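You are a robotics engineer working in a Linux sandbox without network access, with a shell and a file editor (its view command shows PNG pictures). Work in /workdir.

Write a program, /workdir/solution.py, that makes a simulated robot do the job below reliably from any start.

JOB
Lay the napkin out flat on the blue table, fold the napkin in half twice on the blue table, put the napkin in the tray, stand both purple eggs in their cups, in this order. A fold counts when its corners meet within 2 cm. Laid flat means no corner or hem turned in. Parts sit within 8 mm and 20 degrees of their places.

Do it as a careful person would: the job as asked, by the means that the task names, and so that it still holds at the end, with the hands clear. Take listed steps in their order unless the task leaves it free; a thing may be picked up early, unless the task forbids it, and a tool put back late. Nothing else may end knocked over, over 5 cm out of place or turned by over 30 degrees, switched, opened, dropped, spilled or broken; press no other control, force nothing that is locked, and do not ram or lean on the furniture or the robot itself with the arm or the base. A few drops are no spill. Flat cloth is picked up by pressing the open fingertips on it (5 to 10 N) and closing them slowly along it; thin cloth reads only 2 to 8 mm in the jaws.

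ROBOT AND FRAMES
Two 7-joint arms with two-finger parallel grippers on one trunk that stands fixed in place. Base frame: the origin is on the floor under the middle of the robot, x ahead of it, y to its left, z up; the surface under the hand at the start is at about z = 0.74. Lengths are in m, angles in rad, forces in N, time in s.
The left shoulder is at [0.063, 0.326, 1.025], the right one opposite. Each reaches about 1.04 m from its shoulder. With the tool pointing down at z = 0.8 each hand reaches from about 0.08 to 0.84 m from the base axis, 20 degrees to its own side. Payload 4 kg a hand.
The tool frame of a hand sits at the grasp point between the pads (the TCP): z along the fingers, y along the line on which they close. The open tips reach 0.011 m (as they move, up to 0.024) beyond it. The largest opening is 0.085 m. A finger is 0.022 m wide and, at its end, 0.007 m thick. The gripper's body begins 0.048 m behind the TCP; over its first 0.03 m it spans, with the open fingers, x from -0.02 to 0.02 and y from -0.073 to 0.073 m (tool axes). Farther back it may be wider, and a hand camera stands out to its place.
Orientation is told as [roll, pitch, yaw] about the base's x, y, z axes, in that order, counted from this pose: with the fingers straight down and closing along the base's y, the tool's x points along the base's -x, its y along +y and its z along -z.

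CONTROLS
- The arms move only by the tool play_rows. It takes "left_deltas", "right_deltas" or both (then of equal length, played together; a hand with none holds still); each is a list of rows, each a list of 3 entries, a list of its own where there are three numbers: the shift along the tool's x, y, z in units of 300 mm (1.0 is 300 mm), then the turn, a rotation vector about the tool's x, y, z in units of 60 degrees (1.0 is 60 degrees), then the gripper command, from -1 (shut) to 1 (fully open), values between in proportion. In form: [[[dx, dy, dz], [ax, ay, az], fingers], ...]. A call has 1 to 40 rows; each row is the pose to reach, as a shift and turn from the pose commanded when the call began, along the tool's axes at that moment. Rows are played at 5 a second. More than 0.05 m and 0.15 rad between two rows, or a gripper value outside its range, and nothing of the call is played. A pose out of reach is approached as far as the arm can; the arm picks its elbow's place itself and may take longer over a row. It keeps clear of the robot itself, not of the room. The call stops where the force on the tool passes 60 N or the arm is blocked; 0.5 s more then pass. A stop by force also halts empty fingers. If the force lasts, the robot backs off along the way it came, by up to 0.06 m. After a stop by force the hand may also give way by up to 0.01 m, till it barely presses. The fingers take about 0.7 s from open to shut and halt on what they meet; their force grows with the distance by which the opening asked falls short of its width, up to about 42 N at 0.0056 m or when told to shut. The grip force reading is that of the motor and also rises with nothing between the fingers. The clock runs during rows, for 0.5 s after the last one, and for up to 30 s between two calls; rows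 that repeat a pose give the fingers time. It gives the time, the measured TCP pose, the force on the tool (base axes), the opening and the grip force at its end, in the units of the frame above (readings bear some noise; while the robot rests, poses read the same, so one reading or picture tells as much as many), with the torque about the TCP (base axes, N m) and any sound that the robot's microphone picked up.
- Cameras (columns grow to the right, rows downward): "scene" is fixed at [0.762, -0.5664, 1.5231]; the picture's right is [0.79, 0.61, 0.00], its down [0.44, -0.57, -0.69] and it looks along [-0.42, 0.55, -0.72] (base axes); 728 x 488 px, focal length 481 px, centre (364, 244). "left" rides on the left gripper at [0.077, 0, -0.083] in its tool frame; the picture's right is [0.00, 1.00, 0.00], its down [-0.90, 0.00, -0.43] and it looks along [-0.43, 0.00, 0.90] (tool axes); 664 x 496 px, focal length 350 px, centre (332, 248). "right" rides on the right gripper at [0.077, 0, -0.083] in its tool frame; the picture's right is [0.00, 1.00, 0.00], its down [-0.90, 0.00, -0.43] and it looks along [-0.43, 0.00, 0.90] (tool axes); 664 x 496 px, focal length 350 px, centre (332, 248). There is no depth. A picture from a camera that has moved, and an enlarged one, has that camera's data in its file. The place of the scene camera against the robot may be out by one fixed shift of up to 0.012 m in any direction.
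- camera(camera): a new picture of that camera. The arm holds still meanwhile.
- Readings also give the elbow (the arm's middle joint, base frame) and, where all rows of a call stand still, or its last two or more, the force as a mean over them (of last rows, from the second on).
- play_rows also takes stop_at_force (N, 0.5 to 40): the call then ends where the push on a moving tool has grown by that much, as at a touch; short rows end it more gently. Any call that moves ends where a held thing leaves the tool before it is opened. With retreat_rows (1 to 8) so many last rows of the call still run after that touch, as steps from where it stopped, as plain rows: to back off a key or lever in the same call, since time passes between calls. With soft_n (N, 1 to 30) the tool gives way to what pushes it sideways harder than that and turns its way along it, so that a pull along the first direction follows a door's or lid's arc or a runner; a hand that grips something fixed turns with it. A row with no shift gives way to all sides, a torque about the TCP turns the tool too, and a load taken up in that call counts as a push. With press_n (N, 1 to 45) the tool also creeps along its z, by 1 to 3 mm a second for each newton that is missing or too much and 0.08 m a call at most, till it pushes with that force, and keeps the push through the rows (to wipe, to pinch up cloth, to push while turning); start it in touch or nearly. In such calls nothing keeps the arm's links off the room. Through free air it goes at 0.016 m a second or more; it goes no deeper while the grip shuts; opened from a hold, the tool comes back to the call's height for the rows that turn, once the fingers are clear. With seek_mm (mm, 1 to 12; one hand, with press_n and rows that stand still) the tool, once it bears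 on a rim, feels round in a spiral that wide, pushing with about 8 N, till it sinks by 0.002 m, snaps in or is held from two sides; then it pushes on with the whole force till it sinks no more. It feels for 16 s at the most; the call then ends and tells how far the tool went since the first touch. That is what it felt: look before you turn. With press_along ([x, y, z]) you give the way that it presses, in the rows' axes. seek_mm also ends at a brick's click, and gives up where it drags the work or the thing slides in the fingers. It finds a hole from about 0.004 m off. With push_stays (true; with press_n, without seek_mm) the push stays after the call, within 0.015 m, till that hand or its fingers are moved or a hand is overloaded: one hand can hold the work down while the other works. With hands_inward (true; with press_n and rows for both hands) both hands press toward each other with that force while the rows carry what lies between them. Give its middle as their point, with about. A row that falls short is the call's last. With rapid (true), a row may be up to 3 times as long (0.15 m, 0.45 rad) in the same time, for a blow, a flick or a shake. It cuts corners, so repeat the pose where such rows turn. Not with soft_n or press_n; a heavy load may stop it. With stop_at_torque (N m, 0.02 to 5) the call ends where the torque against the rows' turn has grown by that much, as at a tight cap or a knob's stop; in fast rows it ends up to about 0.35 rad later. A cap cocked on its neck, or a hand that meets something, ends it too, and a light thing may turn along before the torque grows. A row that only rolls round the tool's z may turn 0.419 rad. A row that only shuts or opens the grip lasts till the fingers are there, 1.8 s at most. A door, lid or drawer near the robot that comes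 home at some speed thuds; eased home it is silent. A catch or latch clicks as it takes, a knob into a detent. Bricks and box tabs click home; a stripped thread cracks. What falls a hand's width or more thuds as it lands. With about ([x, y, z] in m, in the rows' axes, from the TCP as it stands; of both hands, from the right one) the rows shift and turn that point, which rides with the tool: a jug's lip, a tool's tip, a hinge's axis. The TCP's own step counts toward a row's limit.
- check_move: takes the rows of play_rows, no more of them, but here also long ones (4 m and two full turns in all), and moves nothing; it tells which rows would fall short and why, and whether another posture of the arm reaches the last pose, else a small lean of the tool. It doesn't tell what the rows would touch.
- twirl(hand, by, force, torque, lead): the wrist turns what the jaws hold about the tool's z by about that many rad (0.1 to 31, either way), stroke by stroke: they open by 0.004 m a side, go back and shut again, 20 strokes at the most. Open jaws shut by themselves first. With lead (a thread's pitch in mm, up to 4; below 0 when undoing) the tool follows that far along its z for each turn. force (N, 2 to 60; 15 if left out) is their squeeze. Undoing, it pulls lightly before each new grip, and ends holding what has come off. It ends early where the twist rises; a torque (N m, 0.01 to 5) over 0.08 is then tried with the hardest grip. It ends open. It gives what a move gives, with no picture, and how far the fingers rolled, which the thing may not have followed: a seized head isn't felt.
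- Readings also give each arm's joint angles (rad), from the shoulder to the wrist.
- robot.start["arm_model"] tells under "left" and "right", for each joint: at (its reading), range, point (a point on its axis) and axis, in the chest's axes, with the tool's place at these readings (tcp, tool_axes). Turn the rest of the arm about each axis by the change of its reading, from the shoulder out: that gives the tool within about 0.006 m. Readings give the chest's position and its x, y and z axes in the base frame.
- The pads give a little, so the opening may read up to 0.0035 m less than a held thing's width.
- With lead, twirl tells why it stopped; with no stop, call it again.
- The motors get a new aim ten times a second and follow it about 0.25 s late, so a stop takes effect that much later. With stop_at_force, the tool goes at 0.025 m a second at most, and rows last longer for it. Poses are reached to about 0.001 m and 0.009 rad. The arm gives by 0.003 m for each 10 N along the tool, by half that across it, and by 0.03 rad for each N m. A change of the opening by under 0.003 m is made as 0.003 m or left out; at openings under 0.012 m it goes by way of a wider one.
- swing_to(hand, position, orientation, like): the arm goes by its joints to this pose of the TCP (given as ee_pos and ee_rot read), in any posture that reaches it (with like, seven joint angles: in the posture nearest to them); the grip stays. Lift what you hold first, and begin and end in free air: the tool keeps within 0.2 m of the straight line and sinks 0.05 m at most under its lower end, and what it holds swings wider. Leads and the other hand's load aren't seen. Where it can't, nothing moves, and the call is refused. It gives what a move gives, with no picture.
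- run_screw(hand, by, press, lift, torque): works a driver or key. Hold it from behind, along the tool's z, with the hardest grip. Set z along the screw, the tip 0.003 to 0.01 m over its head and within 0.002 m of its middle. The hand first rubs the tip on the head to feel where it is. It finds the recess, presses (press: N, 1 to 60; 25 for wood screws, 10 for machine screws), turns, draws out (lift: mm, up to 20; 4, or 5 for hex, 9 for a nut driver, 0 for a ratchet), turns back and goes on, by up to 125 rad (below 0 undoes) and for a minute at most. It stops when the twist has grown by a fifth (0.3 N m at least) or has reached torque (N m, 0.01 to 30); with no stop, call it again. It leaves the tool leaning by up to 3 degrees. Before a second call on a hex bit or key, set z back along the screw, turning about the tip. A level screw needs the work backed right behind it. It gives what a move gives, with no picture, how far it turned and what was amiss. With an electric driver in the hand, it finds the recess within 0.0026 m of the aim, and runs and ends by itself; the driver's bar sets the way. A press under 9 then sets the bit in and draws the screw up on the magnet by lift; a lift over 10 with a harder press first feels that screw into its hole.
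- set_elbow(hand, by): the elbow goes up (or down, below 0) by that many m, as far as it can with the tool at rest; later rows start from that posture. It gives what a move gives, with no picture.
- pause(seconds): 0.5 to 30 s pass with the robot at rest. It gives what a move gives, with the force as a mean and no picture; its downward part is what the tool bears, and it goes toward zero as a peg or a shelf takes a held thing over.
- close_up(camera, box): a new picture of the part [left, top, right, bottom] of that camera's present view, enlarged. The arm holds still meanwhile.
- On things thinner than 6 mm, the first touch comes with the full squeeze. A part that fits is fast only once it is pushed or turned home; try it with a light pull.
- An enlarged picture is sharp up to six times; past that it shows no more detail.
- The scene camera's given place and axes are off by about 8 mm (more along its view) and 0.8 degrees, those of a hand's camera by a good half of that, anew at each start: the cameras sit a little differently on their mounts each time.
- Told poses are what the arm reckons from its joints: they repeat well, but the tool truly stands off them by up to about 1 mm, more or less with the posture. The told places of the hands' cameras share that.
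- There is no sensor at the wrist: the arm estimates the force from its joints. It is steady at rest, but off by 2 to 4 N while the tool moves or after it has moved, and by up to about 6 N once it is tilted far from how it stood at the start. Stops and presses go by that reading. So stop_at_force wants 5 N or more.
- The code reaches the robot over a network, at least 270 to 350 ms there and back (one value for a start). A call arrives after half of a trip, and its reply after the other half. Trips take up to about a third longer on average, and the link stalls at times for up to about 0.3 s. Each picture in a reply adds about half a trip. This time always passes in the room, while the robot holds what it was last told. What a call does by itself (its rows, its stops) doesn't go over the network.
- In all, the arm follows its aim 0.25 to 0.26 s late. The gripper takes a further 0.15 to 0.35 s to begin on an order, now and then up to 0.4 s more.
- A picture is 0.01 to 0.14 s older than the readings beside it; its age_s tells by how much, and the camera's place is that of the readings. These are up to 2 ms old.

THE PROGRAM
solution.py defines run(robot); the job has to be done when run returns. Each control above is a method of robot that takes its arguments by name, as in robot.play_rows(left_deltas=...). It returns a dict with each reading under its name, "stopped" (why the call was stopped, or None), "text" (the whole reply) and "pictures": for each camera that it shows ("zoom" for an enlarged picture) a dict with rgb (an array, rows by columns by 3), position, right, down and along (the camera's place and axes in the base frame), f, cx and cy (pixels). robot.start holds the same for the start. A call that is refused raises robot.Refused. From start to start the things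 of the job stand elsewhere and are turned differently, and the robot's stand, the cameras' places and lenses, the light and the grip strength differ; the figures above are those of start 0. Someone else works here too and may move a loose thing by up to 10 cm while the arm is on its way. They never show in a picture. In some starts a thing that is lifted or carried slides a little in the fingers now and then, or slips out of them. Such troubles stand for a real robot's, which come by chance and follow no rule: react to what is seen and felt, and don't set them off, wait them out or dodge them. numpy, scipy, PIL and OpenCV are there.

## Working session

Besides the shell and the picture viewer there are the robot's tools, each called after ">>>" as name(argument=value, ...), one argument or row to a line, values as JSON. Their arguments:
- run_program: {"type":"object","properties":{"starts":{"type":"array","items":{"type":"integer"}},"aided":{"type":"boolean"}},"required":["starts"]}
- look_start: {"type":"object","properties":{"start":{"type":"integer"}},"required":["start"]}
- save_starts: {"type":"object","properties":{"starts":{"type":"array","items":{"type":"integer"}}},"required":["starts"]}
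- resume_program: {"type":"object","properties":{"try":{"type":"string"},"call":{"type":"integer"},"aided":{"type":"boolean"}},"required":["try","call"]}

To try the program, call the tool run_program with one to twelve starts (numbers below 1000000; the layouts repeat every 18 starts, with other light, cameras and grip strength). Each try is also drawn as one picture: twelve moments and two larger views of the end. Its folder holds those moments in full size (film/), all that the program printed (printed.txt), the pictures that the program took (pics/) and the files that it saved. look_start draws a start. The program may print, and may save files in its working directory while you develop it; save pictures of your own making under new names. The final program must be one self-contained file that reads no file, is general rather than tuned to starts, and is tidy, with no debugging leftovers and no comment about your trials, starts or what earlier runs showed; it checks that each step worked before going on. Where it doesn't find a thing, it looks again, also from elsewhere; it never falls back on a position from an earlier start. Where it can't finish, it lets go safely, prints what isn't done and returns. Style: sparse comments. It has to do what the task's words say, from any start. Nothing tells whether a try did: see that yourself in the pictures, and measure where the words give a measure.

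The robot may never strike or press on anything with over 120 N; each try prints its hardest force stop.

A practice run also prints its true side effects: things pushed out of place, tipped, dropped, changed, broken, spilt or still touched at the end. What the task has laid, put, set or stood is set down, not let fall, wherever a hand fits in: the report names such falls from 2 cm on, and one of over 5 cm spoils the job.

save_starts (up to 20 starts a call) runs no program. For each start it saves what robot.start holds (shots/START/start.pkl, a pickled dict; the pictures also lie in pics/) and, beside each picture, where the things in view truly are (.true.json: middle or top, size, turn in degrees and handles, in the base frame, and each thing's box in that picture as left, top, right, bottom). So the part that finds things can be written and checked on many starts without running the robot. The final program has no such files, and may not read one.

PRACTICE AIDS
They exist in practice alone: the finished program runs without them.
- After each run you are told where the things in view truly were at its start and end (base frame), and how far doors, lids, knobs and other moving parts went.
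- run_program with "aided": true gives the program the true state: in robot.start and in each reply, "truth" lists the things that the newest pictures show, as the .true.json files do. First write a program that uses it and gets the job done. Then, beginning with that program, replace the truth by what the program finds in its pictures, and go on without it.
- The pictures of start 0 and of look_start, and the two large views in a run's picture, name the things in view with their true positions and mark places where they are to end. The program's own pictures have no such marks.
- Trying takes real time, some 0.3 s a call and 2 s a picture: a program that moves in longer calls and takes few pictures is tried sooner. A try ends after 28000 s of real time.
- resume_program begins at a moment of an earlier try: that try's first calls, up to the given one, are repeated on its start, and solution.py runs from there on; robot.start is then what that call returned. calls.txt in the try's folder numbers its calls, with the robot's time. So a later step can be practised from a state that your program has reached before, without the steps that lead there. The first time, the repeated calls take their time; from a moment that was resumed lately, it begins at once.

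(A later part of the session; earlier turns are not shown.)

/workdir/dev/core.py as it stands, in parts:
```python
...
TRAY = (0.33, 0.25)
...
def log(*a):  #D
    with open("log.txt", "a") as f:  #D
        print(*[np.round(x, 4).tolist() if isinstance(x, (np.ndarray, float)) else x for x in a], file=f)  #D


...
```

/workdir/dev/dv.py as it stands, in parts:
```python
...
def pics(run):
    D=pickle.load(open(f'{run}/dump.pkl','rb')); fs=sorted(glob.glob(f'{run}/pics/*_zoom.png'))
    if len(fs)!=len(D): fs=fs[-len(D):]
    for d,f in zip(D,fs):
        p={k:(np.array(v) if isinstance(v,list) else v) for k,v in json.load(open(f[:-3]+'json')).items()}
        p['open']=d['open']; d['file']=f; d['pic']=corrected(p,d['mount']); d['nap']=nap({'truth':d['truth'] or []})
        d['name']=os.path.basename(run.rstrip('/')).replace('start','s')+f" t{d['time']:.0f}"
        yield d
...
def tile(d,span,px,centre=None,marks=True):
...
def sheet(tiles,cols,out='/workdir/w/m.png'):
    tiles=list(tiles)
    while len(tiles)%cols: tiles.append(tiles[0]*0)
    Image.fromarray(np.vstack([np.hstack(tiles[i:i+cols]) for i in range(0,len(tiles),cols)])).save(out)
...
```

>>> run_program(
  starts=[30,31,32,33,34,35,36,37,38,39,40,41],
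  aided=true,
)

```text
start 30: the program ran to its end; ended at 342 s after 118 calls; force stops 0; side effects: none; picture: runs/070_start30/film.png
truly, at the start (base frame, m): napkin middle [0.517, 0.199, 0.758], its own corners [[0.492, 0.151, 0.741], [0.405, 0.19, 0.751], [0.485, 0.29, 0.74], [0.679, 0.183, 0.741]], 30% lying open; blue table top [0.547, 0.298, 0.74], turned 90.0 degrees; breakfast tray top [0.402, -0.18, 0.745], turned -90.0 degrees; purple egg middle [0.627, -0.377, 0.761], turned 65.0 degrees; purple egg middle [0.32, -0.406, 0.761], turned -14.0 degrees; double egg cup middle [0.525, -0.18, 0.76], turned 90.0 degrees; tray middle [0.402, -0.18, 0.75], turned -90.0 degrees; drying stand middle [0.437, -0.365, 0.747], turned -180.0 degrees; green iced cake middle [0.367, 0.5, 0.752], turned -175.0 degrees; pink cake box right back ear middle [0.488, 0.592, 0.741], turned to 0.0 degrees (shut 90.0, open 0.0); pink cake box right side middle [0.4, 0.592, 0.741], turned to 0.0 degrees (shut 90.0, open 0.0); pink cake box right lid wing middle [0.574, 0.602, 0.741], turned to 0.0 degrees (shut 90.0, open 0.0)
truly, at the end (base frame, m): napkin middle [0.504, 0.202, 0.743], its own corners [[0.658, 0.037, 0.763], [0.627, 0.356, 0.757], [0.341, 0.377, 0.741], [0.355, 0.052, 0.756]], 86% lying open; blue table top [0.547, 0.298, 0.74], turned 90.0 degrees; breakfast tray top [0.402, -0.18, 0.745], turned -90.0 degrees; purple egg middle [0.627, -0.377, 0.761], turned 65.0 degrees; purple egg middle [0.32, -0.406, 0.761], turned -14.0 degrees; tray middle [0.402, -0.18, 0.75], turned -90.0 degrees; double egg cup middle [0.525, -0.18, 0.76], turned 90.0 degrees; drying stand middle [0.437, -0.365, 0.747], turned -180.0 degrees
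truly, parts that move: pink cake box right back ear turns from 90 (shut) to 0 (open) degrees: 0 at the start, 0 to 0 on the way, 0 at the end; pink cake box right side turns from 90 (shut) to 0 (open) degrees: 0 at the start, 0 to 0 on the way, 0 at the end; pink cake box right lid wing turns from 90 (shut) to 0 (open) degrees: 0 at the start, 0 to 0 on the way, 0 at the end; pink cake box right front ear turns from 90 (shut) to 0 (open) degrees: -0 at the start, -0 to -0 on the way, -0 at the end; pink cake box lid turns from 90 (shut) to 0 (open) degrees: -0 at the start, -0 to -0 on the way, -0 at the end; pink cake box lid flap turns from 90 (shut) to 0 (open) degrees: 0 at the start, 0 to 0 on the way, 0 at the end; pink cake box inner wall turns from 90 (shut) to 0 (open) degrees: 0 at the start, 0 to 0 on the way, 0 at the end

start 31: the program ran to its end; ended at 395 s after 147 calls; force stops 0; side effects: none; picture: runs/070_start31/film.png
truly, at the start (base frame, m): napkin middle [0.632, 0.196, 0.759], its own corners [[0.617, 0.163, 0.74], [0.539, 0.171, 0.757], [0.574, 0.299, 0.741], [0.742, 0.216, 0.741]], 29% lying open; blue table top [0.647, 0.298, 0.74], turned 90.0 degrees; breakfast tray top [0.502, -0.18, 0.745], turned -90.0 degrees; purple egg middle [0.402, -0.371, 0.761], turned -127.0 degrees; purple egg middle [0.586, -0.405, 0.775], turned 89.0 degrees; tray middle [0.502, -0.18, 0.75], turned -90.0 degrees; double egg cup middle [0.625, -0.18, 0.76], turned 90.0 degrees; drying stand middle [0.552, -0.405, 0.747], turned 179.0 degrees; green iced cake middle [0.467, 0.5, 0.752], turned -175.0 degrees
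truly, at the end (base frame, m): napkin middle [0.507, -0.178, 0.749], its own corners [[0.446, -0.077, 0.755], [0.472, -0.092, 0.748], [0.433, -0.086, 0.75], [0.431, -0.084, 0.751]], 26% lying open; blue table top [0.647, 0.298, 0.74], turned 90.0 degrees; breakfast tray top [0.502, -0.18, 0.745], turned -90.0 degrees; purple egg middle [0.402, -0.371, 0.761], turned -127.0 degrees; purple egg middle [0.586, -0.405, 0.775], turned 89.0 degrees; green iced cake middle [0.467, 0.5, 0.752], turned -175.0 degrees; pink cake box right front ear middle [0.41, 0.592, 0.741], turned to -0.0 degrees (shut 90.0, open 0.0); pink cake box right side middle [0.5, 0.592, 0.741], turned to 0.0 degrees (shut 90.0, open 0.0); pink cake box front wall middle [0.412, 0.7, 0.741], turned to -0.0 degrees (shut 90.0, open 0.0); pink cake box wall top middle [0.387, 0.7, 0.741], turned to -0.0 degrees (shut 90.0, open 0.0); pink cake box inner wall middle [0.362, 0.7, 0.741], turned to 0.0 degrees (shut 90.0, open 0.0); pink cake box middle [0.5, 0.7, 0.741], turned -90.0 degrees; pink cake box right lid wing middle [0.674, 0.602, 0.741], turned to 0.0 degrees (shut 90.0, open 0.0)
truly, parts that move: pink cake box right side turns from 90 (shut) to 0 (open) degrees: 0 at the start, 0 to 0 on the way, 0 at the end; pink cake box right back ear turns from 90 (shut) to 0 (open) degrees: 0 at the start, 0 to 0 on the way, 0 at the end; pink cake box right front ear turns from 90 (shut) to 0 (open) degrees: -0 at the start, -0 to -0 on the way, -0 at the end; pink cake box right lid wing turns from 90 (shut) to 0 (open) degrees: 0 at the start, 0 to 0 on the way, 0 at the end; pink cake box front wall turns from 90 (shut) to 0 (open) degrees: -0 at the start, -0 to -0 on the way, -0 at the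 end; pink cake box wall top turns from 90 (shut) to 0 (open) degrees: -0 at the start, -0 to -0 on the way, -0 at the end; pink cake box inner wall turns from 90 (shut) to 0 (open) degrees: 0 at the start, 0 to 0 on the way, 0 at the end; pink cake box back wall turns from 90 (shut) to 0 (open) degrees: -0 at the start, -0 to -0 on the way, -0 at the end

start 32: the program ran to its end; ended at 364 s after 125 calls; force stops 0; side effects: none; picture: runs/070_start32/film.png
truly, at the start (base frame, m): napkin middle [0.544, 0.125, 0.756], its own corners [[0.512, 0.098, 0.747], [0.439, 0.131, 0.744], [0.541, 0.23, 0.741], [0.693, 0.072, 0.741]], 29% lying open; blue table top [0.547, 0.248, 0.74], turned 90.0 degrees; breakfast tray top [0.402, -0.23, 0.745], turned -90.0 degrees; purple egg middle [0.536, -0.415, 0.775], turned 86.0 degrees; purple egg middle [0.398, -0.406, 0.761], turned -51.0 degrees; double egg cup middle [0.525, -0.23, 0.76], turned 90.0 degrees; tray middle [0.402, -0.23, 0.75], turned -90.0 degrees; drying stand middle [0.57, -0.418, 0.747], turned 176.0 degrees
truly, at the end (base frame, m): napkin middle [0.494, 0.139, 0.741], its own corners [[0.314, -0.033, 0.748], [0.32, 0.315, 0.741], [0.673, 0.315, 0.75], [0.651, -0.016, 0.741]], 98% lying open; blue table top [0.547, 0.248, 0.74], turned 90.0 degrees; breakfast tray top [0.402, -0.23, 0.745], turned -90.0 degrees; purple egg middle [0.536, -0.415, 0.775], turned 86.0 degrees; purple egg middle [0.398, -0.406, 0.761], turned -51.0 degrees; tray middle [0.402, -0.23, 0.75], turned -90.0 degrees; double egg cup middle [0.525, -0.23, 0.76], turned 90.0 degrees; drying stand middle [0.57, -0.418, 0.747], turned 176.0 degrees
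truly, parts that move: pink cake box right lid wing turns from 90 (shut) to 0 (open) degrees: 0 at the start, 0 to 0 on the way, 0 at the end; pink cake box right back ear turns from 90 (shut) to 0 (open) degrees: 0 at the start, 0 to 0 on the way, 0 at the end; pink cake box right side turns from 90 (shut) to 0 (open) degrees: 0 at the start, 0 to 0 on the way, 0 at the end; pink cake box right front ear turns from 90 (shut) to 0 (open) degrees: -0 at the start, -0 to -0 on the way, -0 at the end

start 33: the program ran to its end; ended at 313 s after 118 calls; force stops 0; side effects: none; picture: runs/070_start33/film.png
truly, at the start (base frame, m): napkin middle [0.662, 0.328, 0.759], its own corners [[0.63, 0.313, 0.741], [0.563, 0.351, 0.741], [0.654, 0.423, 0.741], [0.798, 0.253, 0.741]], 28% lying open; blue table top [0.697, 0.398, 0.74], turned 90.0 degrees; breakfast tray top [0.552, -0.08, 0.745], turned -90.0 degrees; purple egg middle [0.423, -0.273, 0.761], turned 0.0 degrees; purple egg middle [0.777, -0.271, 0.761], turned 17.0 degrees; green iced cake middle [0.517, 0.6, 0.752], turned -175.0 degrees
truly, at the end (base frame, m): napkin middle [0.552, -0.079, 0.749], its own corners [[0.476, 0.017, 0.758], [0.494, 0.017, 0.746], [0.492, 0.019, 0.748], [0.537, -0.041, 0.747]], 26% lying open; blue table top [0.697, 0.398, 0.74], turned 90.0 degrees; breakfast tray top [0.552, -0.08, 0.745], turned -90.0 degrees; purple egg middle [0.423, -0.273, 0.761], turned 0.0 degrees; purple egg middle [0.777, -0.271, 0.761], turned 17.0 degrees; pink cake box right front ear middle [0.46, 0.692, 0.741], turned to -0.0 degrees (shut 90.0, open 0.0); green iced cake middle [0.517, 0.6, 0.752], turned -175.0 degrees; pink cake box right side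 middle [0.55, 0.692, 0.741], turned to 0.0 degrees (shut 90.0, open 0.0); pink cake box inner wall middle [0.413, 0.8, 0.741], turned to 0.0 degrees (shut 90.0, open 0.0); pink cake box wall top middle [0.437, 0.8, 0.741], turned to -0.0 degrees (shut 90.0, open 0.0); pink cake box front wall middle [0.462, 0.8, 0.741], turned to -0.0 degrees (shut 90.0, open 0.0); pink cake box middle [0.55, 0.8, 0.741], turned -90.0 degrees; pink cake box right back ear middle [0.638, 0.692, 0.741], turned to 0.0 degrees (shut 90.0, open 0.0); pink cake box left front ear middle [0.46, 0.908, 0.741], turned to -0.0 degrees (shut 90.0, open 0.0); pink cake box back wall middle [0.639, 0.8, 0.741], turned to -0.0 degrees (shut 90.0, open 0.0); pink cake box left side middle [0.55, 0.908, 0.741], turned to 0.0 degrees (shut 90.0, open 0.0)
truly, parts that move: pink cake box right back ear turns from 90 (shut) to 0 (open) degrees: 0 at the start, 0 to 0 on the way, 0 at the end; pink cake box right side turns from 90 (shut) to 0 (open) degrees: 0 at the start, 0 to 0 on the way, 0 at the end; pink cake box right lid wing turns from 90 (shut) to 0 (open) degrees: 0 at the start, 0 to 0 on the way, 0 at the end; pink cake box right front ear turns from 90 (shut) to 0 (open) degrees: -0 at the start, -0 to -0 on the way, -0 at the end; pink cake box back wall turns from 90 (shut) to 0 (open) degrees: -0 at the start, -0 to -0 on the way, -0 at the end; pink cake box lid turns from 90 (shut) to 0 (open) degrees: -0 at the start, -0 to -0 on the way, -0 at the end; pink cake box lid flap turns from 90 (shut) to 0 (open) degrees: 0 at the start, 0 to 0 on the way, 0 at the end; pink cake box wall top turns from 90 (shut) to 0 (open) degrees: -0 at the start, -0 to -0 on the way, -0 at the end

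start 34: the program ran to its end; ended at 503 s after 184 calls; force stops 0; side effects: none; picture: runs/070_start34/film.png
truly, at the start (base frame, m): napkin middle [0.508, 0.107, 0.756], its own corners [[0.49, 0.076, 0.74], [0.428, 0.056, 0.745], [0.402, 0.193, 0.741], [0.671, 0.115, 0.742]], 36% lying open; blue table top [0.547, 0.198, 0.74], turned 90.0 degrees; breakfast tray top [0.402, -0.28, 0.745], turned -90.0 degrees; purple egg middle [0.355, -0.54, 0.761], turned -165.0 degrees; purple egg middle [0.527, -0.501, 0.775], turned 89.0 degrees; double egg cup middle [0.525, -0.28, 0.76], turned 90.0 degrees; drying stand middle [0.493, -0.501, 0.747], turned 179.0 degrees; tray middle [0.402, -0.28, 0.75], turned -90.0 degrees; green iced cake middle [0.367, 0.4, 0.752], turned -175.0 degrees
truly, at the end (base frame, m): napkin middle [0.52, 0.12, 0.751], its own corners [[0.585, 0.279, 0.741], [0.457, 0.052, 0.743], [0.34, 0.005, 0.741], [0.574, 0.007, 0.741]], 39% lying open; blue table top [0.547, 0.198, 0.74], turned 90.0 degrees; breakfast tray top [0.402, -0.28, 0.745], turned -90.0 degrees; purple egg middle [0.355, -0.54, 0.761], turned -165.0 degrees; purple egg middle [0.527, -0.501, 0.775], turned 89.0 degrees; tray middle [0.402, -0.28, 0.75], turned -90.0 degrees; double egg cup middle [0.525, -0.28, 0.76], turned 90.0 degrees; drying stand middle [0.493, -0.501, 0.747], turned 179.0 degrees
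truly, parts that move: pink cake box right back ear turns from 90 (shut) to 0 (open) degrees: 0 at the start, 0 to 0 on the way, 0 at the end; pink cake box right side turns from 90 (shut) to 0 (open) degrees: 0 at the start, 0 to 0 on the way, 0 at the end; pink cake box right front ear turns from 90 (shut) to 0 (open) degrees: -0 at the start, -0 to -0 on the way, -0 at the end; pink cake box right lid wing turns from 90 (shut) to 0 (open) degrees: 0 at the start, 0 to 0 on the way, 0 at the end; pink cake box front wall turns from 90 (shut) to 0 (open) degrees: -0 at the start, -0 to -0 on the way, -0 at the end; pink cake box back wall turns from 90 (shut) to 0 (open) degrees: -0 at the start, -0 to -0 on the way, -0 at the end; pink cake box lid turns from 90 (shut) to 0 (open) degrees: -0 at the start, -0 to -0 on the way, -0 at the end; pink cake box inner wall turns from 90 (shut) to 0 (open) degrees: 0 at the start, 0 to 0 on the way, 0 at the end

start 35: the program ran to its end; ended at 412 s after 154 calls; force stops 0; side effects: none; picture: runs/070_start35/film.png
truly, at the start (base frame, m): napkin middle [0.564, 0.164, 0.757], its own corners [[0.535, 0.14, 0.741], [0.455, 0.169, 0.751], [0.535, 0.283, 0.741], [0.733, 0.122, 0.741]], 34% lying open; blue table top [0.697, 0.248, 0.74], turned 90.0 degrees; breakfast tray top [0.552, -0.23, 0.745], turned -90.0 degrees; purple egg middle [0.463, -0.431, 0.761], turned -137.0 degrees; purple egg middle [0.654, -0.402, 0.775], turned 89.0 degrees; tray middle [0.552, -0.23, 0.75], turned -90.0 degrees; green iced cake middle [0.517, 0.45, 0.752], turned -175.0 degrees; drying stand middle [0.62, -0.402, 0.747], turned 179.0 degrees; double egg cup middle [0.675, -0.23, 0.76], turned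 90.0 degrees
truly, at the end (base frame, m): napkin middle [0.552, -0.23, 0.748], its own corners [[0.492, -0.117, 0.746], [0.482, -0.141, 0.747], [0.481, -0.137, 0.746], [0.496, -0.13, 0.752]], 26% lying open; blue table top [0.697, 0.248, 0.74], turned 90.0 degrees; breakfast tray top [0.551, -0.232, 0.745], turned -91.0 degrees; purple egg middle [0.463, -0.431, 0.761], turned -137.0 degrees; purple egg middle [0.654, -0.402, 0.775], turned 89.0 degrees; pink cake box right front ear middle [0.46, 0.542, 0.741], turned to -0.0 degrees (shut 90.0, open 0.0); green iced cake middle [0.517, 0.45, 0.752], turned -175.0 degrees; pink cake box right side middle [0.55, 0.542, 0.741], turned to 0.0 degrees (shut 90.0, open 0.0); pink cake box inner wall middle [0.412, 0.65, 0.741], turned to 0.0 degrees (shut 90.0, open 0.0); pink cake box front wall middle [0.462, 0.65, 0.741], turned to -0.0 degrees (shut 90.0, open 0.0); pink cake box right lid wing middle [0.724, 0.552, 0.741], turned to 0.0 degrees (shut 90.0, open 0.0)
truly, parts that move: pink cake box right front ear turns from 90 (shut) to 0 (open) degrees: -0 at the start, -0 to -0 on the way, -0 at the end; pink cake box right side turns from 90 (shut) to 0 (open) degrees: 0 at the start, 0 to 0 on the way, 0 at the end; pink cake box right back ear turns from 90 (shut) to 0 (open) degrees: 0 at the start, 0 to 0 on the way, 0 at the end; pink cake box right lid wing turns from 90 (shut) to 0 (open) degrees: 0 at the start, 0 to 0 on the way, 0 at the end; pink cake box front wall turns from 90 (shut) to 0 (open) degrees: -0 at the start, -0 to -0 on the way, -0 at the end; pink cake box inner wall turns from 90 (shut) to 0 (open) degrees: 0 at the start, 0 to 0 on the way, 0 at the end; pink cake box wall top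 turns from 90 (shut) to 0 (open) degrees: -0 at the start, -0 to -0 on the way, -0 at the end; pink cake box back wall turns from 90 (shut) to 0 (open) degrees: -0 at the start, -0 to -0 on the way, -0 at the end

start 36: the program ran to its end; ended at 214 s after 78 calls; force stops 0; side effects: none; picture: runs/070_start36/film.png
truly, at the start (base frame, m): napkin middle [0.569, 0.157, 0.756], its own corners [[0.532, 0.149, 0.741], [0.465, 0.186, 0.754], [0.565, 0.277, 0.741], [0.7, 0.075, 0.741]], 31% lying open; blue table top [0.597, 0.298, 0.74], turned 90.0 degrees; breakfast tray top [0.452, -0.18, 0.745], turned -90.0 degrees; purple egg middle [0.382, -0.395, 0.775], turned 90.0 degrees; purple egg middle [0.45, -0.395, 0.775], turned 90.0 degrees; double egg cup middle [0.575, -0.18, 0.76], turned 90.0 degrees; tray middle [0.452, -0.18, 0.75], turned -90.0 degrees; drying stand middle [0.416, -0.395, 0.747], turned 180.0 degrees; green iced cake middle [0.417, 0.5, 0.752], turned -175.0 degrees
truly, at the end (base frame, m): napkin middle [0.454, -0.178, 0.748], its own corners [[0.383, -0.082, 0.749], [0.378, -0.086, 0.746], [0.379, -0.086, 0.747], [0.386, -0.078, 0.75]], 26% lying open; blue table top [0.597, 0.298, 0.74], turned 90.0 degrees; breakfast tray top [0.452, -0.18, 0.745], turned -90.0 degrees; purple egg middle [0.382, -0.395, 0.775], turned 90.0 degrees; purple egg middle [0.45, -0.395, 0.775], turned 90.0 degrees; green iced cake middle [0.417, 0.5, 0.752], turned -175.0 degrees; pink cake box right side middle [0.45, 0.592, 0.741], turned to 0.0 degrees (shut 90.0, open 0.0); pink cake box right front ear middle [0.36, 0.592, 0.741], turned to -0.0 degrees (shut 90.0, open 0.0); pink cake box right back ear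 middle [0.538, 0.592, 0.741], turned to 0.0 degrees (shut 90.0, open 0.0); pink cake box middle [0.45, 0.7, 0.741], turned -90.0 degrees; pink cake box front wall middle [0.362, 0.7, 0.741], turned to -0.0 degrees (shut 90.0, open 0.0); pink cake box wall top middle [0.337, 0.7, 0.741], turned to -0.0 degrees (shut 90.0, open 0.0); pink cake box inner wall middle [0.312, 0.7, 0.741], turned to 0.0 degrees (shut 90.0, open 0.0); pink cake box back wall middle [0.538, 0.7, 0.741], turned to -0.0 degrees (shut 90.0, open 0.0); pink cake box right lid wing middle [0.624, 0.602, 0.741], turned to 0.0 degrees (shut 90.0, open 0.0); pink cake box lid middle [0.621, 0.7, 0.741], turned to -0.0 degrees (shut 90.0, open 0.0)
truly, parts that move: pink cake box right side turns from 90 (shut) to 0 (open) degrees: 0 at the start, 0 to 0 on the way, 0 at the end; pink cake box right back ear turns from 90 (shut) to 0 (open) degrees: 0 at the start, 0 to 0 on the way, 0 at the end; pink cake box right lid wing turns from 90 (shut) to 0 (open) degrees: 0 at the start, 0 to 0 on the way, 0 at the end; pink cake box right front ear turns from 90 (shut) to 0 (open) degrees: -0 at the start, -0 to -0 on the way, -0 at the end; pink cake box back wall turns from 90 (shut) to 0 (open) degrees: -0 at the start, -0 to -0 on the way, -0 at the end; pink cake box lid turns from 90 (shut) to 0 (open) degrees: -0 at the start, -0 to -0 on the way, -0 at the end; pink cake box lid flap turns from 90 (shut) to 0 (open) degrees: 0 at the start, 0 to 0 on the way, 0 at the end; pink cake box left side turns from 90 (shut) to 0 (open) degrees: 0 at the start, 0 to 0 on the way, 0 at the end

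start 37: the program ran to its end; ended at 301 s after 108 calls; force stops 0; side effects: none; picture: runs/070_start37/film.png
truly, at the start (base frame, m): napkin middle [0.592, 0.152, 0.757], its own corners [[0.576, 0.114, 0.741], [0.488, 0.175, 0.751], [0.522, 0.257, 0.741], [0.732, 0.102, 0.741]], 31% lying open; blue table top [0.597, 0.248, 0.74], turned 90.0 degrees; breakfast tray top [0.452, -0.23, 0.745], turned -90.0 degrees; purple egg middle [0.346, -0.41, 0.761], turned 173.0 degrees; purple egg middle [0.666, -0.392, 0.761], turned 59.0 degrees; drying stand middle [0.487, -0.415, 0.747], turned -180.0 degrees; green iced cake middle [0.417, 0.45, 0.752], turned -175.0 degrees
truly, at the end (base frame, m): napkin middle [0.456, -0.23, 0.748], its own corners [[0.38, -0.136, 0.752], [0.384, -0.135, 0.746], [0.381, -0.138, 0.746], [0.382, -0.132, 0.746]], 25% lying open; blue table top [0.597, 0.248, 0.74], turned 90.0 degrees; breakfast tray top [0.452, -0.23, 0.745], turned -90.0 degrees; purple egg middle [0.346, -0.41, 0.761], turned 173.0 degrees; purple egg middle [0.666, -0.392, 0.761], turned 59.0 degrees; green iced cake middle [0.417, 0.45, 0.752], turned -175.0 degrees; pink cake box right side middle [0.45, 0.542, 0.741], turned to 0.0 degrees (shut 90.0, open 0.0); pink cake box right front ear middle [0.36, 0.542, 0.741], turned to -0.0 degrees (shut 90.0, open 0.0); pink cake box right back ear middle [0.538, 0.542, 0.741], turned to 0.0 degrees (shut 90.0, open 0.0); pink cake box middle [0.45, 0.65, 0.741], turned -90.0 degrees; pink cake box front wall middle [0.362, 0.65, 0.741], turned to -0.0 degrees (shut 90.0, open 0.0); pink cake box wall top middle [0.337, 0.65, 0.741], turned to -0.0 degrees (shut 90.0, open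 0.0); pink cake box inner wall middle [0.312, 0.65, 0.741], turned to 0.0 degrees (shut 90.0, open 0.0); pink cake box back wall middle [0.538, 0.65, 0.741], turned to -0.0 degrees (shut 90.0, open 0.0); pink cake box right lid wing middle [0.624, 0.552, 0.741], turned to 0.0 degrees (shut 90.0, open 0.0); pink cake box lid middle [0.621, 0.65, 0.741], turned to -0.0 degrees (shut 90.0, open 0.0)
truly, parts that move: pink cake box right side turns from 90 (shut) to 0 (open) degrees: 0 at the start, 0 to 0 on the way, 0 at the end; pink cake box right back ear turns from 90 (shut) to 0 (open) degrees: 0 at the start, 0 to 0 on the way, 0 at the end; pink cake box right front ear turns from 90 (shut) to 0 (open) degrees: -0 at the start, -0 to -0 on the way, -0 at the end; pink cake box right lid wing turns from 90 (shut) to 0 (open) degrees: 0 at the start, 0 to 0 on the way, 0 at the end; pink cake box back wall turns from 90 (shut) to 0 (open) degrees: -0 at the start, -0 to -0 on the way, -0 at the end; pink cake box lid turns from 90 (shut) to 0 (open) degrees: -0 at the start, -0 to -0 on the way, -0 at the end; pink cake box front wall turns from 90 (shut) to 0 (open) degrees: -0 at the start, -0 to -0 on the way, -0 at the end; pink cake box lid flap turns from 90 (shut) to 0 (open) degrees: 0 at the start, 0 to 0 on the way, 0 at the end

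start 38: the program ran to its end; ended at 350 s after 128 calls; force stops 0; side effects: none; picture: runs/070_start38/film.png
truly, at the start (base frame, m): napkin middle [0.42, 0.152, 0.759], its own corners [[0.364, 0.134, 0.741], [0.317, 0.146, 0.758], [0.375, 0.243, 0.741], [0.597, 0.137, 0.741]], 29% lying open; blue table top [0.547, 0.248, 0.74], turned 90.0 degrees; breakfast tray top [0.402, -0.23, 0.745], turned -90.0 degrees; purple egg middle [0.417, -0.407, 0.775], turned 88.0 degrees; purple egg middle [0.484, -0.41, 0.775], turned 88.0 degrees; double egg cup middle [0.525, -0.23, 0.76], turned 90.0 degrees; tray middle [0.402, -0.23, 0.75], turned -90.0 degrees; drying stand middle [0.451, -0.408, 0.747], turned 178.0 degrees
truly, at the end (base frame, m): napkin middle [0.48, 0.169, 0.752], its own corners [[0.594, 0.313, 0.754], [0.372, 0.162, 0.74], [0.378, 0.054, 0.744], [0.503, 0.152, 0.742]], 26% lying open; blue table top [0.547, 0.248, 0.74], turned 90.0 degrees; breakfast tray top [0.402, -0.23, 0.745], turned -90.0 degrees; purple egg middle [0.417, -0.407, 0.775], turned 88.0 degrees; purple egg middle [0.484, -0.41, 0.775], turned 88.0 degrees; tray middle [0.402, -0.23, 0.75], turned -90.0 degrees; double egg cup middle [0.525, -0.23, 0.76], turned 90.0 degrees; drying stand middle [0.451, -0.408, 0.747], turned 178.0 degrees
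truly, parts that move: pink cake box right side turns from 90 (shut) to 0 (open) degrees: 0 at the start, 0 to 0 on the way, 0 at the end; pink cake box right front ear turns from 90 (shut) to 0 (open) degrees: -0 at the start, -0 to -0 on the way, -0 at the end; pink cake box right back ear turns from 90 (shut) to 0 (open) degrees: 0 at the start, 0 to 0 on the way, 0 at the end

start 39: the program ran to its end; ended at 345 s after 119 calls; force stops 0; side effects: none; picture: runs/070_start39/film.png
truly, at the start (base frame, m): napkin middle [0.646, 0.212, 0.756], its own corners [[0.609, 0.199, 0.741], [0.552, 0.261, 0.751], [0.631, 0.321, 0.741], [0.769, 0.108, 0.742]], 32% lying open; blue table top [0.697, 0.348, 0.74], turned 90.0 degrees; breakfast tray top [0.552, -0.13, 0.745], turned -90.0 degrees; purple egg middle [0.442, -0.31, 0.761], turned -150.0 degrees; purple egg middle [0.77, -0.296, 0.761], turned 133.0 degrees
truly, at the end (base frame, m): napkin middle [0.478, 0.295, 0.75], its own corners [[0.615, 0.316, 0.741], [0.585, 0.363, 0.743], [0.55, 0.339, 0.744], [0.409, 0.106, 0.741]], 35% lying open; blue table top [0.697, 0.348, 0.74], turned 90.0 degrees; breakfast tray top [0.552, -0.13, 0.745], turned -90.0 degrees; purple egg middle [0.442, -0.31, 0.761], turned -150.0 degrees; purple egg middle [0.77, -0.296, 0.761], turned 133.0 degrees; tray middle [0.552, -0.13, 0.75], turned -90.0 degrees; drying stand middle [0.587, -0.315, 0.747], turned -180.0 degrees; double egg cup middle [0.675, -0.13, 0.76], turned 90.0 degrees
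truly, parts that move: pink cake box right back ear turns from 90 (shut) to 0 (open) degrees: 0 at the start, 0 to 0 on the way, 0 at the end; pink cake box right side turns from 90 (shut) to 0 (open) degrees: 0 at the start, 0 to 0 on the way, 0 at the end; pink cake box right lid wing turns from 90 (shut) to 0 (open) degrees: 0 at the start, 0 to 0 on the way, 0 at the end; pink cake box right front ear turns from 90 (shut) to 0 (open) degrees: -0 at the start, -0 to -0 on the way, -0 at the end; pink cake box lid turns from 90 (shut) to 0 (open) degrees: -0 at the start, -0 to -0 on the way, -0 at the end; pink cake box lid flap turns from 90 (shut) to 0 (open) degrees: 0 at the start, 0 to 0 on the way, 0 at the end

start 40: the program ran to its end; ended at 443 s after 154 calls; force stops 0; side effects: none; picture: runs/070_start40/film.png
truly, at the start (base frame, m): napkin middle [0.582, 0.205, 0.757], its own corners [[0.572, 0.151, 0.74], [0.495, 0.159, 0.745], [0.526, 0.286, 0.742], [0.756, 0.202, 0.743]], 34% lying open; blue table top [0.647, 0.248, 0.74], turned 90.0 degrees; breakfast tray top [0.502, -0.23, 0.745], turned -90.0 degrees; purple egg middle [0.716, -0.437, 0.761], turned 69.0 degrees; purple egg middle [0.542, -0.404, 0.775], turned 88.0 degrees; drying stand middle [0.508, -0.403, 0.747], turned 178.0 degrees; green iced cake middle [0.467, 0.45, 0.752], turned -175.0 degrees
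truly, at the end (base frame, m): napkin middle [0.527, 0.142, 0.742], its own corners [[0.646, 0.313, 0.76], [0.36, 0.315, 0.751], [0.369, -0.042, 0.751], [0.582, -0.02, 0.742]], 83% lying open; blue table top [0.647, 0.248, 0.74], turned 90.0 degrees; breakfast tray top [0.502, -0.23, 0.745], turned -90.0 degrees; purple egg middle [0.716, -0.437, 0.761], turned 69.0 degrees; purple egg middle [0.542, -0.404, 0.775], turned 88.0 degrees; tray middle [0.502, -0.23, 0.75], turned -90.0 degrees; drying stand middle [0.508, -0.403, 0.747], turned 178.0 degrees; double egg cup middle [0.625, -0.23, 0.76], turned 90.0 degrees
truly, parts that move: pink cake box right front ear turns from 90 (shut) to 0 (open) degrees: -0 at the start, -0 to -0 on the way, -0 at the end; pink cake box right side turns from 90 (shut) to 0 (open) degrees: 0 at the start, 0 to 0 on the way, 0 at the end; pink cake box right back ear turns from 90 (shut) to 0 (open) degrees: 0 at the start, 0 to 0 on the way, 0 at the end; pink cake box right lid wing turns from 90 (shut) to 0 (open) degrees: 0 at the start, 0 to 0 on the way, 0 at the end; pink cake box back wall turns from 90 (shut) to 0 (open) degrees: -0 at the start, -0 to -0 on the way, -0 at the end; pink cake box front wall turns from 90 (shut) to 0 (open) degrees: -0 at the start, -0 to -0 on the way, -0 at the end; pink cake box wall top turns from 90 (shut) to 0 (open) degrees: -0 at the start, -0 to -0 on the way, -0 at the end; pink cake box lid turns from 90 (shut) to 0 (open) degrees: -0 at the start, -0 to -0 on the way, -0 at the end

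start 41: the program ran to its end; ended at 303 s after 109 calls; force stops 0; side effects: none; picture: runs/070_start41/film.png
truly, at the start (base frame, m): napkin middle [0.564, 0.33, 0.757], its own corners [[0.537, 0.293, 0.741], [0.465, 0.333, 0.766], [0.503, 0.449, 0.741], [0.707, 0.273, 0.741]], 32% lying open; blue table top [0.597, 0.348, 0.74], turned 90.0 degrees; breakfast tray top [0.452, -0.13, 0.745], turned -90.0 degrees; purple egg middle [0.4, -0.347, 0.761], turned -173.0 degrees; purple egg middle [0.607, -0.322, 0.775], turned 83.0 degrees; double egg cup middle [0.575, -0.13, 0.76], turned 90.0 degrees; tray middle [0.452, -0.13, 0.75], turned -90.0 degrees; drying stand middle [0.573, -0.318, 0.747], turned 173.0 degrees; green iced cake middle [0.417, 0.55, 0.752], turned -175.0 degrees
truly, at the end (base frame, m): napkin middle [0.459, -0.132, 0.749], its own corners [[0.395, -0.036, 0.759], [0.404, -0.043, 0.748], [0.378, -0.035, 0.75], [0.389, -0.053, 0.773]], 26% lying open; blue table top [0.597, 0.348, 0.74], turned 90.0 degrees; breakfast tray top [0.452, -0.13, 0.745], turned -90.0 degrees; purple egg middle [0.4, -0.347, 0.761], turned -173.0 degrees; purple egg middle [0.607, -0.322, 0.775], turned 83.0 degrees; green iced cake middle [0.417, 0.55, 0.752], turned -175.0 degrees; pink cake box right side middle [0.45, 0.642, 0.741], turned to 0.0 degrees (shut 90.0, open 0.0); pink cake box right front ear middle [0.36, 0.642, 0.741], turned to -0.0 degrees (shut 90.0, open 0.0); pink cake box right back ear middle [0.538, 0.642, 0.741], turned to 0.0 degrees (shut 90.0, open 0.0); pink cake box middle [0.45, 0.75, 0.741], turned -90.0 degrees; pink cake box front wall middle [0.362, 0.75, 0.741], turned to -0.0 degrees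 (shut 90.0, open 0.0); pink cake box wall top middle [0.337, 0.75, 0.741], turned to -0.0 degrees (shut 90.0, open 0.0); pink cake box inner wall middle [0.312, 0.75, 0.741], turned to 0.0 degrees (shut 90.0, open 0.0); pink cake box back wall middle [0.538, 0.75, 0.741], turned to -0.0 degrees (shut 90.0, open 0.0); pink cake box right lid wing middle [0.624, 0.652, 0.741], turned to 0.0 degrees (shut 90.0, open 0.0); pink cake box lid middle [0.621, 0.75, 0.741], turned to -0.0 degrees (shut 90.0, open 0.0)
truly, parts that move: pink cake box right side turns from 90 (shut) to 0 (open) degrees: 0 at the start, 0 to 0 on the way, 0 at the end; pink cake box right back ear turns from 90 (shut) to 0 (open) degrees: 0 at the start, 0 to 0 on the way, 0 at the end; pink cake box right front ear turns from 90 (shut) to 0 (open) degrees: -0 at the start, -0 to -0 on the way, -0 at the end; pink cake box right lid wing turns from 90 (shut) to 0 (open) degrees: 0 at the start, 0 to 0 on the way, 0 at the end; pink cake box back wall turns from 90 (shut) to 0 (open) degrees: -0 at the start, -0 to -0 on the way, -0 at the end; pink cake box lid turns from 90 (shut) to 0 (open) degrees: -0 at the start, -0 to -0 on the way, -0 at the end; pink cake box front wall turns from 90 (shut) to 0 (open) degrees: -0 at the start, -0 to -0 on the way, -0 at the end; pink cake box inner wall turns from 90 (shut) to 0 (open) degrees: 0 at the start, 0 to 0 on the way, 0 at the end
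```

```bash
cd /workdir; cat > dev/fp.sh <<'E'
#!/bin/bash
for r in "$@"; do echo "== $(basename $r)"; awk '/^VARIANT|^REDO/{s=1} /^CYCLE/{s=0; printf "%s ", $2} /^SLIDE/{printf "slide %d %d ", $2*1000, $3*1000} s||/^  folds|!|Error|^TRAY/{print}' $r/log.txt | grep -E "${F:-VARIANT|@(carried|swept|pressed|nudged)|FOLD|folds|missed|lost|!|Error|pinch|TRAY|REDO}" | sed -E "s/ \[\]//; s/'limit': [0-9]+, //; s/\('(l|r)[a-z]+', \[([^]]*)\], [0-9.]+, /(\1 \2 /g; s/-?0\.0,/0,/g; s/ \[0(, 0)?(\.0)?\]$//; s/'//g; s/VARIANT//" | cut -c1-120; done
E
F="VARIANT|@(swept|pressed|nudged)|FOLD|folds|missed|lost|!|Error|pinch|TRAY|REDO" dev/fp.sh runs/070_*
```

```text
== 070_start30
w1 slide -23 -33  {wipe: 1, bite: 0.038}
  pinch 131.0 [(l 0.05, -0.0 0.0021), (r 0.05, -0.13 0.0021)]
  @swept [2,5,0] [-59,-52,4] B [-1,0,1] [12,0,0]
  @pressed [2,4,0] [-32,-30,6] B [0,0,0] [12,0,0]
FOLD 166.9 open 0.5 gap [4, 44]
  folds 1 [180, 177.0, 179.0, 177.0] [False, 3]
REDO 166.9
  pinch 181.4 [(l 0, -0.0 0.0021), (r 0, -0.0 0.0015)]
== 070_start31
w-1 w1 w-1 w1T slide -4 -26  {wipe: 1, bite: 0.031}
  pinch 271.2 [(l 0.05, 0.01 0.0019), (r 0.06, -0.27 0.006)]
  @swept [2,3,0] [-2,-12,0] B [10,-1,-1] [4,-1,-3]
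  @pressed [2,4,-1] [-2,-12,0] B [15,-2,-4] [4,-1,-3]
FOLD 309.9 open 0.5 gap [5, 12]
  folds 1 [178.0, 173.0, 178.0, 180.0] [13, 7]
 {wipe: 1, bite: 0.038}
  pinch 318.8 [(l 0, -0.05 0.0072)]
  @swept [13,-22,2] [5,-46,-4] B [4,2,-3] [3,3,-3]
  @pressed [18,-8,-3] [5,-39,-2] B [4,2,-5] [4,4,-6]
FOLD 349.6 open 0.26 gap 40
  folds 2 [176.0, 166.0, 184.0, 185.0] [7]
  pinch 366.3 [(r 0, -0.0 0.0016)]
TRAY 393.9 gap 42 open 0.26 true off [5.0, 2.0] seen [4.0, 1.0]
  folds 2 [170, 172.0, 181.0, 186.0] [10]
== 070_start32
w1 w-1    ! 78.1 stopped in row 6 (right hand): the force on the tool changed by as much as was asked; the commanded pos
== 070_start33
w1 w1    ! 68.6 right hand out of reach, approached as far as the arm can: row 1 (row 1: joint 4 at its end (1 is at the
w-1 slide 0 26  {wipe: 1, bite: 0.038}
  pinch 192.9 [(l 0.05, -0.01 0.0019), (r 0.01, -0.41 0.0019)]
  @swept [4,-2,6] [-48,-50,4] B [1,-1,0] [10,-2,0]
  @pressed [4,-2,6] [-48,-50,4] B [1,-1,0] [10,-2,0]
FOLD 231.5 open 0.49 gap [7, 70]
  folds 1 [180, 182.0, 175.0, 164.0] [2, 1]
 {wipe: 1, bite: 0.038}
  pinch 241.3 [(l -0.01, -0.05 0.0031)]
  @swept [-45,-54,1] [-3,16,15] B [4,-1,0] [4,0,-3]
  @pressed [-44,-55,1] [-3,15,15] B [3,0,0] [4,0,-4]
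FOLD 273.1 open 0.27 gap 82
  folds 2 [184.0, 195.0, 173.0, 182.0] [12]
  pinch 287.9 [(r 0.1, -0.44 0.0017)]
TRAY 312.7 gap 85 open 0.26 true off [0, 1.0] seen [0, 2.0]
  folds 2 [182.0, 187.0, 170, 176.0] [3]
== 070_start34
w1 w-1T slide -1 -25  {wipe: 1, bite: 0.031}
  pinch 171.2 [(l 0.05, -0.0 0.0015), (r 0.05, -0.01 0.0019)]
  @swept [-1,22,18] [-30,-5,24] B [21,-2,-3] [21,-6,0]
  @pressed [-1,22,18] [-31,-2,19] B [21,-2,-3] [22,-6,0]
FOLD 206.9 open 0.46 gap [28, 36]
  folds 1 [180, 163.0, 177.0, 164.0] [False, False]
REDO 206.9
  pinch 217.4 [(l 0, -0.0 0.0004), (r 0, -0.0 0.0015)]
  pinch 228.3 [(l 0, -0.0 0.0008)]
  pinch 240.4 [(l 0, -0.0 0.0019)]
w-1  {wipe: 1, bite: 0.031}
  pinch 359.6 [(l 0.04, 0.0 0.0061), (r 0.05, 0.0 0.0015)]
  @swept [-3,12,7] [-3,-4,10] B [12,4,-5] [3,1,0]
  @pressed [5,6,1] [-2,-2,9] B [14,3,-8] [3,2,0]
FOLD 394.1 open 0.5 gap [8, 9]
  folds 1 [180, 177.0, 178.0, 175.0] [3, 5]
 {wipe: 0, bite: 0.038}
  pinch 402.9 [(l 0, -0.05 0.0019)]
  missed [0.0019]
FOLD 413.3 open 0.49 gap [7, 12]
  folds 1 [177.0, 180, 172.0, 174.0] [4, 4]
 {wipe: 0, bite: 0.038}
  pinch 422.2 [(l 0, -0.05 0.0019)]
  missed [0.0019]
FOLD 433.3 open 0.49 gap [8, 15]
  folds 1 [181.0, 180, 167.0, 175.0] [17, 4]
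 {wipe: 0, bite: 0.038}
  pinch 443.5 [(l 0, -0.04 0.0023)]
  @swept [22,-9,1] [-101,-62,5] B [-1,-2,0] [0,-1,1]
  @pressed [22,-9,1] [-101,-62,5] B [-1,-2,0] [0,-1,1]
FOLD 473.9 open 0.26 gap 134
  folds 2 [159.0, 179.0, 202.0, 188.0] [False]
REDO 473.9
  pinch 484.3 [(l 0, 0.0 0.0015)]
== 070_start35
w1 w-1 w1 w1T slide -11 39  {wipe: 0, bite: 0.038}
  pinch 282.9 [(l 0.05, -0.01 0.0015), (r 0.04, -0.08 0.0019)]
  @swept [-1,4,5] [-6,5,6] B [8,4,-6] [1,4,-4]
  @pressed [0,5,2] [-6,5,4] B [8,4,-6] [3,5,-6]
FOLD 323.6 open 0.51 gap [5, 9]
  folds 1 [180, 179.0, 179.0, 174.0] [2, 5]
 {wipe: 1, bite: 0.038}
  pinch 332.9 [(l 0, -0.05 0.003)]
  @swept [24,-3,0] [13,-10,4] B [8,0,0] [10,0,-1]
  @pressed [24,-4,0] [14,-10,5] B [8,1,0] [10,0,-1]
FOLD 363.9 open 0.26 gap 27
  folds 2 [190, 179.0, 184.0, 180.0] [14]
  pinch 383.7 [(r 0, 0.0 0.0019)]
TRAY 411.3 gap 26 open 0.26 true off [1.0, 2.0] seen [5.0, 8.0]
== 070_start36
w1  {wipe: 1, bite: 0.038}
  pinch 91.7 [(l 0.04, 0.0 0.0029), (r 0.04, 0.0 0.0019)]
  @swept [-3,1,13] [-5,-1,12] B [0,1,0] [5,2,0]
  @pressed [-2,1,12] [-5,-1,12] B [2,7,0] [13,7,0]
FOLD 128.3 open 0.5 gap [12, 13]
  folds 1 [180, 176.0, 179.0, 179.0] [1, 3]
 {wipe: 0, bite: 0.038}
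  pinch 137.4 [(l 0, -0.05 0.0053)]
  @swept [12,-5,5] [6,-3,3] B [-4,1,0] [-2,6,-11]
  @pressed [12,-4,4] [6,-2,3] B [-4,1,0] [-2,6,-11]
FOLD 168.3 open 0.26 gap 14
  folds 2 [179.0, 180, 185.0, 182.0] [8]
  pinch 185.8 [(r 0, -0.0 0.0016)]
TRAY 213.7 gap 12 open 0.26 true off [2.0, 2.0] seen [4.0, 1.0]
  folds 2 [173.0, 172.0, 180, 180.0] [4]
== 070_start37
w1 w1  {wipe: 1, bite: 0.031}
  pinch 174.8 [(l 0.05, 0.01 0.002), (r 0.05, -0.0 0.0016)]
  @swept [5,5,12] [1,-1,8] B [2,1,0] [10,1,0]
  @pressed [7,5,10] [1,-1,8] B [2,1,0] [10,1,0]
FOLD 210.7 open 0.49 gap [8, 13]
  folds 1 [179.0, 179.0, 177.0, 178.0] [2, 4]
 {wipe: 1, bite: 0.038}
  pinch 219.6 [(l 0, -0.05 0.0052)]
  @swept [5,7,0] [0,8,9] B [16,-3,0] [16,0,-9]
  @pressed [5,7,0] [0,8,8] B [16,-3,0] [16,0,-9]
FOLD 247.9 open 0.26 gap 11
  folds 2 [180, 183.0, 183.0, 182.0] [6]
  pinch 273.8 [(r 0, -0.0 0.002)]
TRAY 300.0 gap 7 open 0.25 true off [4.0, 0.0] seen [5.0, -1.0]
  folds 2 [169.0, 173.0, 179.0, 173.0] [12]
== 070_start38
w1  {wipe: 0, bite: 0.038}
  pinch 116.2 [(l 0.05, -0.0 0.002), (r 0.05, -0.01 0.002)]
  @swept [4,-2,7] [0,-1,7] B [-4,5,0] [40,1,0]
  @pressed [3,-2,6] [0,-1,7] B [-3,5,0] [40,1,0]
FOLD 152.8 open 0.51 gap [7, 7]
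  folds 1 [180, 179.0, 178.0, 178.0] [4, 1]
 {wipe: 0, bite: 0.038}
  pinch 161.7 [(l -0.02, -0.05 0.0054)]
  @swept [16,14,0] [34,-3,0] B [-3,-1,0] [-1,1,-5]
  @pressed [16,14,0] [33,-3,0] B [-3,0,0] [-1,1,-5]
FOLD 192.4 open 0.28 gap 34
  folds 2 [193.0, 191.0, 189.0, 181.0] [24]
REDO 192.4
  pinch 202.3 [(l 0, 0.0 0.0)]
  pinch 213.7 [(l 0.01, -0.0 0.002)]
w-1 w-1    ! 285.3 stopped in row 9 (right hand): the force on the tool changed by as much as was asked; the commanded p
w1    ! 309.3 stopped in row 10 (right hand): the force on the tool changed by as much as was asked; the commanded pose 
  folds 1 [135.0, 301.0, 196.0, 228.0] [False, False]
REDO 320.9
  pinch 331.3 [(l 0.01, -0.0 0.0017)]
== 070_start39
w1 w-1 slide -22 -22  {wipe: 1, bite: 0.038}
  pinch 192.4 [(l 0.04, -0.0 0.0016), (r 0.07, -0.62 0.0016)]
  @swept [-20,19,25] [-49,-1,21] B [-12,-5,0] [40,-12,-1]
  @pressed [-25,3,16] [-54,3,4] B [9,-14,0] [41,-20,-2]
FOLD 230.5 open 0.46 gap [30, 54]
  folds 1 [180, 161.0, 177.0, 143.0] [23, False]
REDO 230.5
  pinch 240.5 [(l 0, 0.0 0.0008)]
  pinch 250.9 [(l 0, 0.0 0.002)]
w-1    ! 283.8 stopped in row 10 (right hand): the force on the tool changed by as much as was asked; the commanded pose
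== 070_start40
w1 w-1    ! 74.3 stopped in row 5 (left hand): the force on the tool changed by as much as was asked; the commanded pose
w1 w-1    ! 148.3 stopped in row 6 (right hand): the force on the tool changed by as much as was asked; the commanded po
w-1 w1T  {wipe: 1, bite: 0.031}
  pinch 365.1 [(l 0.04, 0.0 0.008), (r 0.05, -0.3 0.0016)]
  @swept [18,9,4] [20,-20,-2] B [2,-4,-9] [30,-7,-8]
  @pressed [19,9,2] [20,-19,-3] B [2,-4,-9] [30,-7,-7]
FOLD 400.8 open 0.5 gap [21, 28]
  folds 1 [179.0, 181.0, 178.0, 174.0] [False, 15]
REDO 400.8
  pinch 410.6 [(l 0, -0.0 0.002), (r 0, -0.0 0.002)]
== 070_start41
w1 w-1T slide -50 -58  {wipe: 0, bite: 0.038}
  pinch 179.8 [(l 0.04, 0.0 0.0015), (r 0.04, -0.14 0.0015)]
  @swept [-22,6,-6] [-16,-7,7] B [-3,-1,0] [-1,-1,0]
  @pressed [-23,5,-5] [-13,-7,6] B [11,-8,-1] [0,-8,0]
FOLD 216.4 open 0.51 gap [16, 24]
  folds 1 [180, 178.0, 180, 177.0] [13, 9]
 {wipe: 1, bite: 0.038}
  pinch 225.8 [(l -0.01, -0.05 0.0037)]
  @swept [7,14,6] [-9,19,27] B [24,-1,0] [25,1,-4]
  @pressed [9,14,-1] [-4,22,21] B [23,-1,0] [25,1,-3]
FOLD 253.7 open 0.26 gap 31
  folds 2 [183.0, 180, 179.0, 181.0] [5]
  pinch 275.8 [(r 0.17, -0.27 0.0015)]
TRAY 302.0 gap 31 open 0.26 true off [7.0, -2.0] seen [8.0, 2.0]
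  folds 2 [173.0, 177.0, 171.0, 171.0] [9]
```

```bash
cd /workdir; cat > dev/t24.py <<'E'
import sys; sys.path.insert(0,'/workdir/dev')
from dv import *
T=[]
for r in sys.argv[1:]:
    P=list(pics(r)); k=next((i for i,d in enumerate(P) if d['tag']=='carried'),None)
    if k is None: continue
    F=[d for d in P[k:] if d['tag']=='folded']
    T.append(tile(P[k-1],0.45,310)); T.append(tile(F[0],0.45,310))
    G=[d for d in F if d['nap']['lies_open']<0.3]
    T.append(tile(G[0],0.3,310) if G else T[-1]*0)
sheet(T,6)
E
python dev/t24.py runs/070_start3[013456789] runs/070_start41
```

```text
(no output)
```

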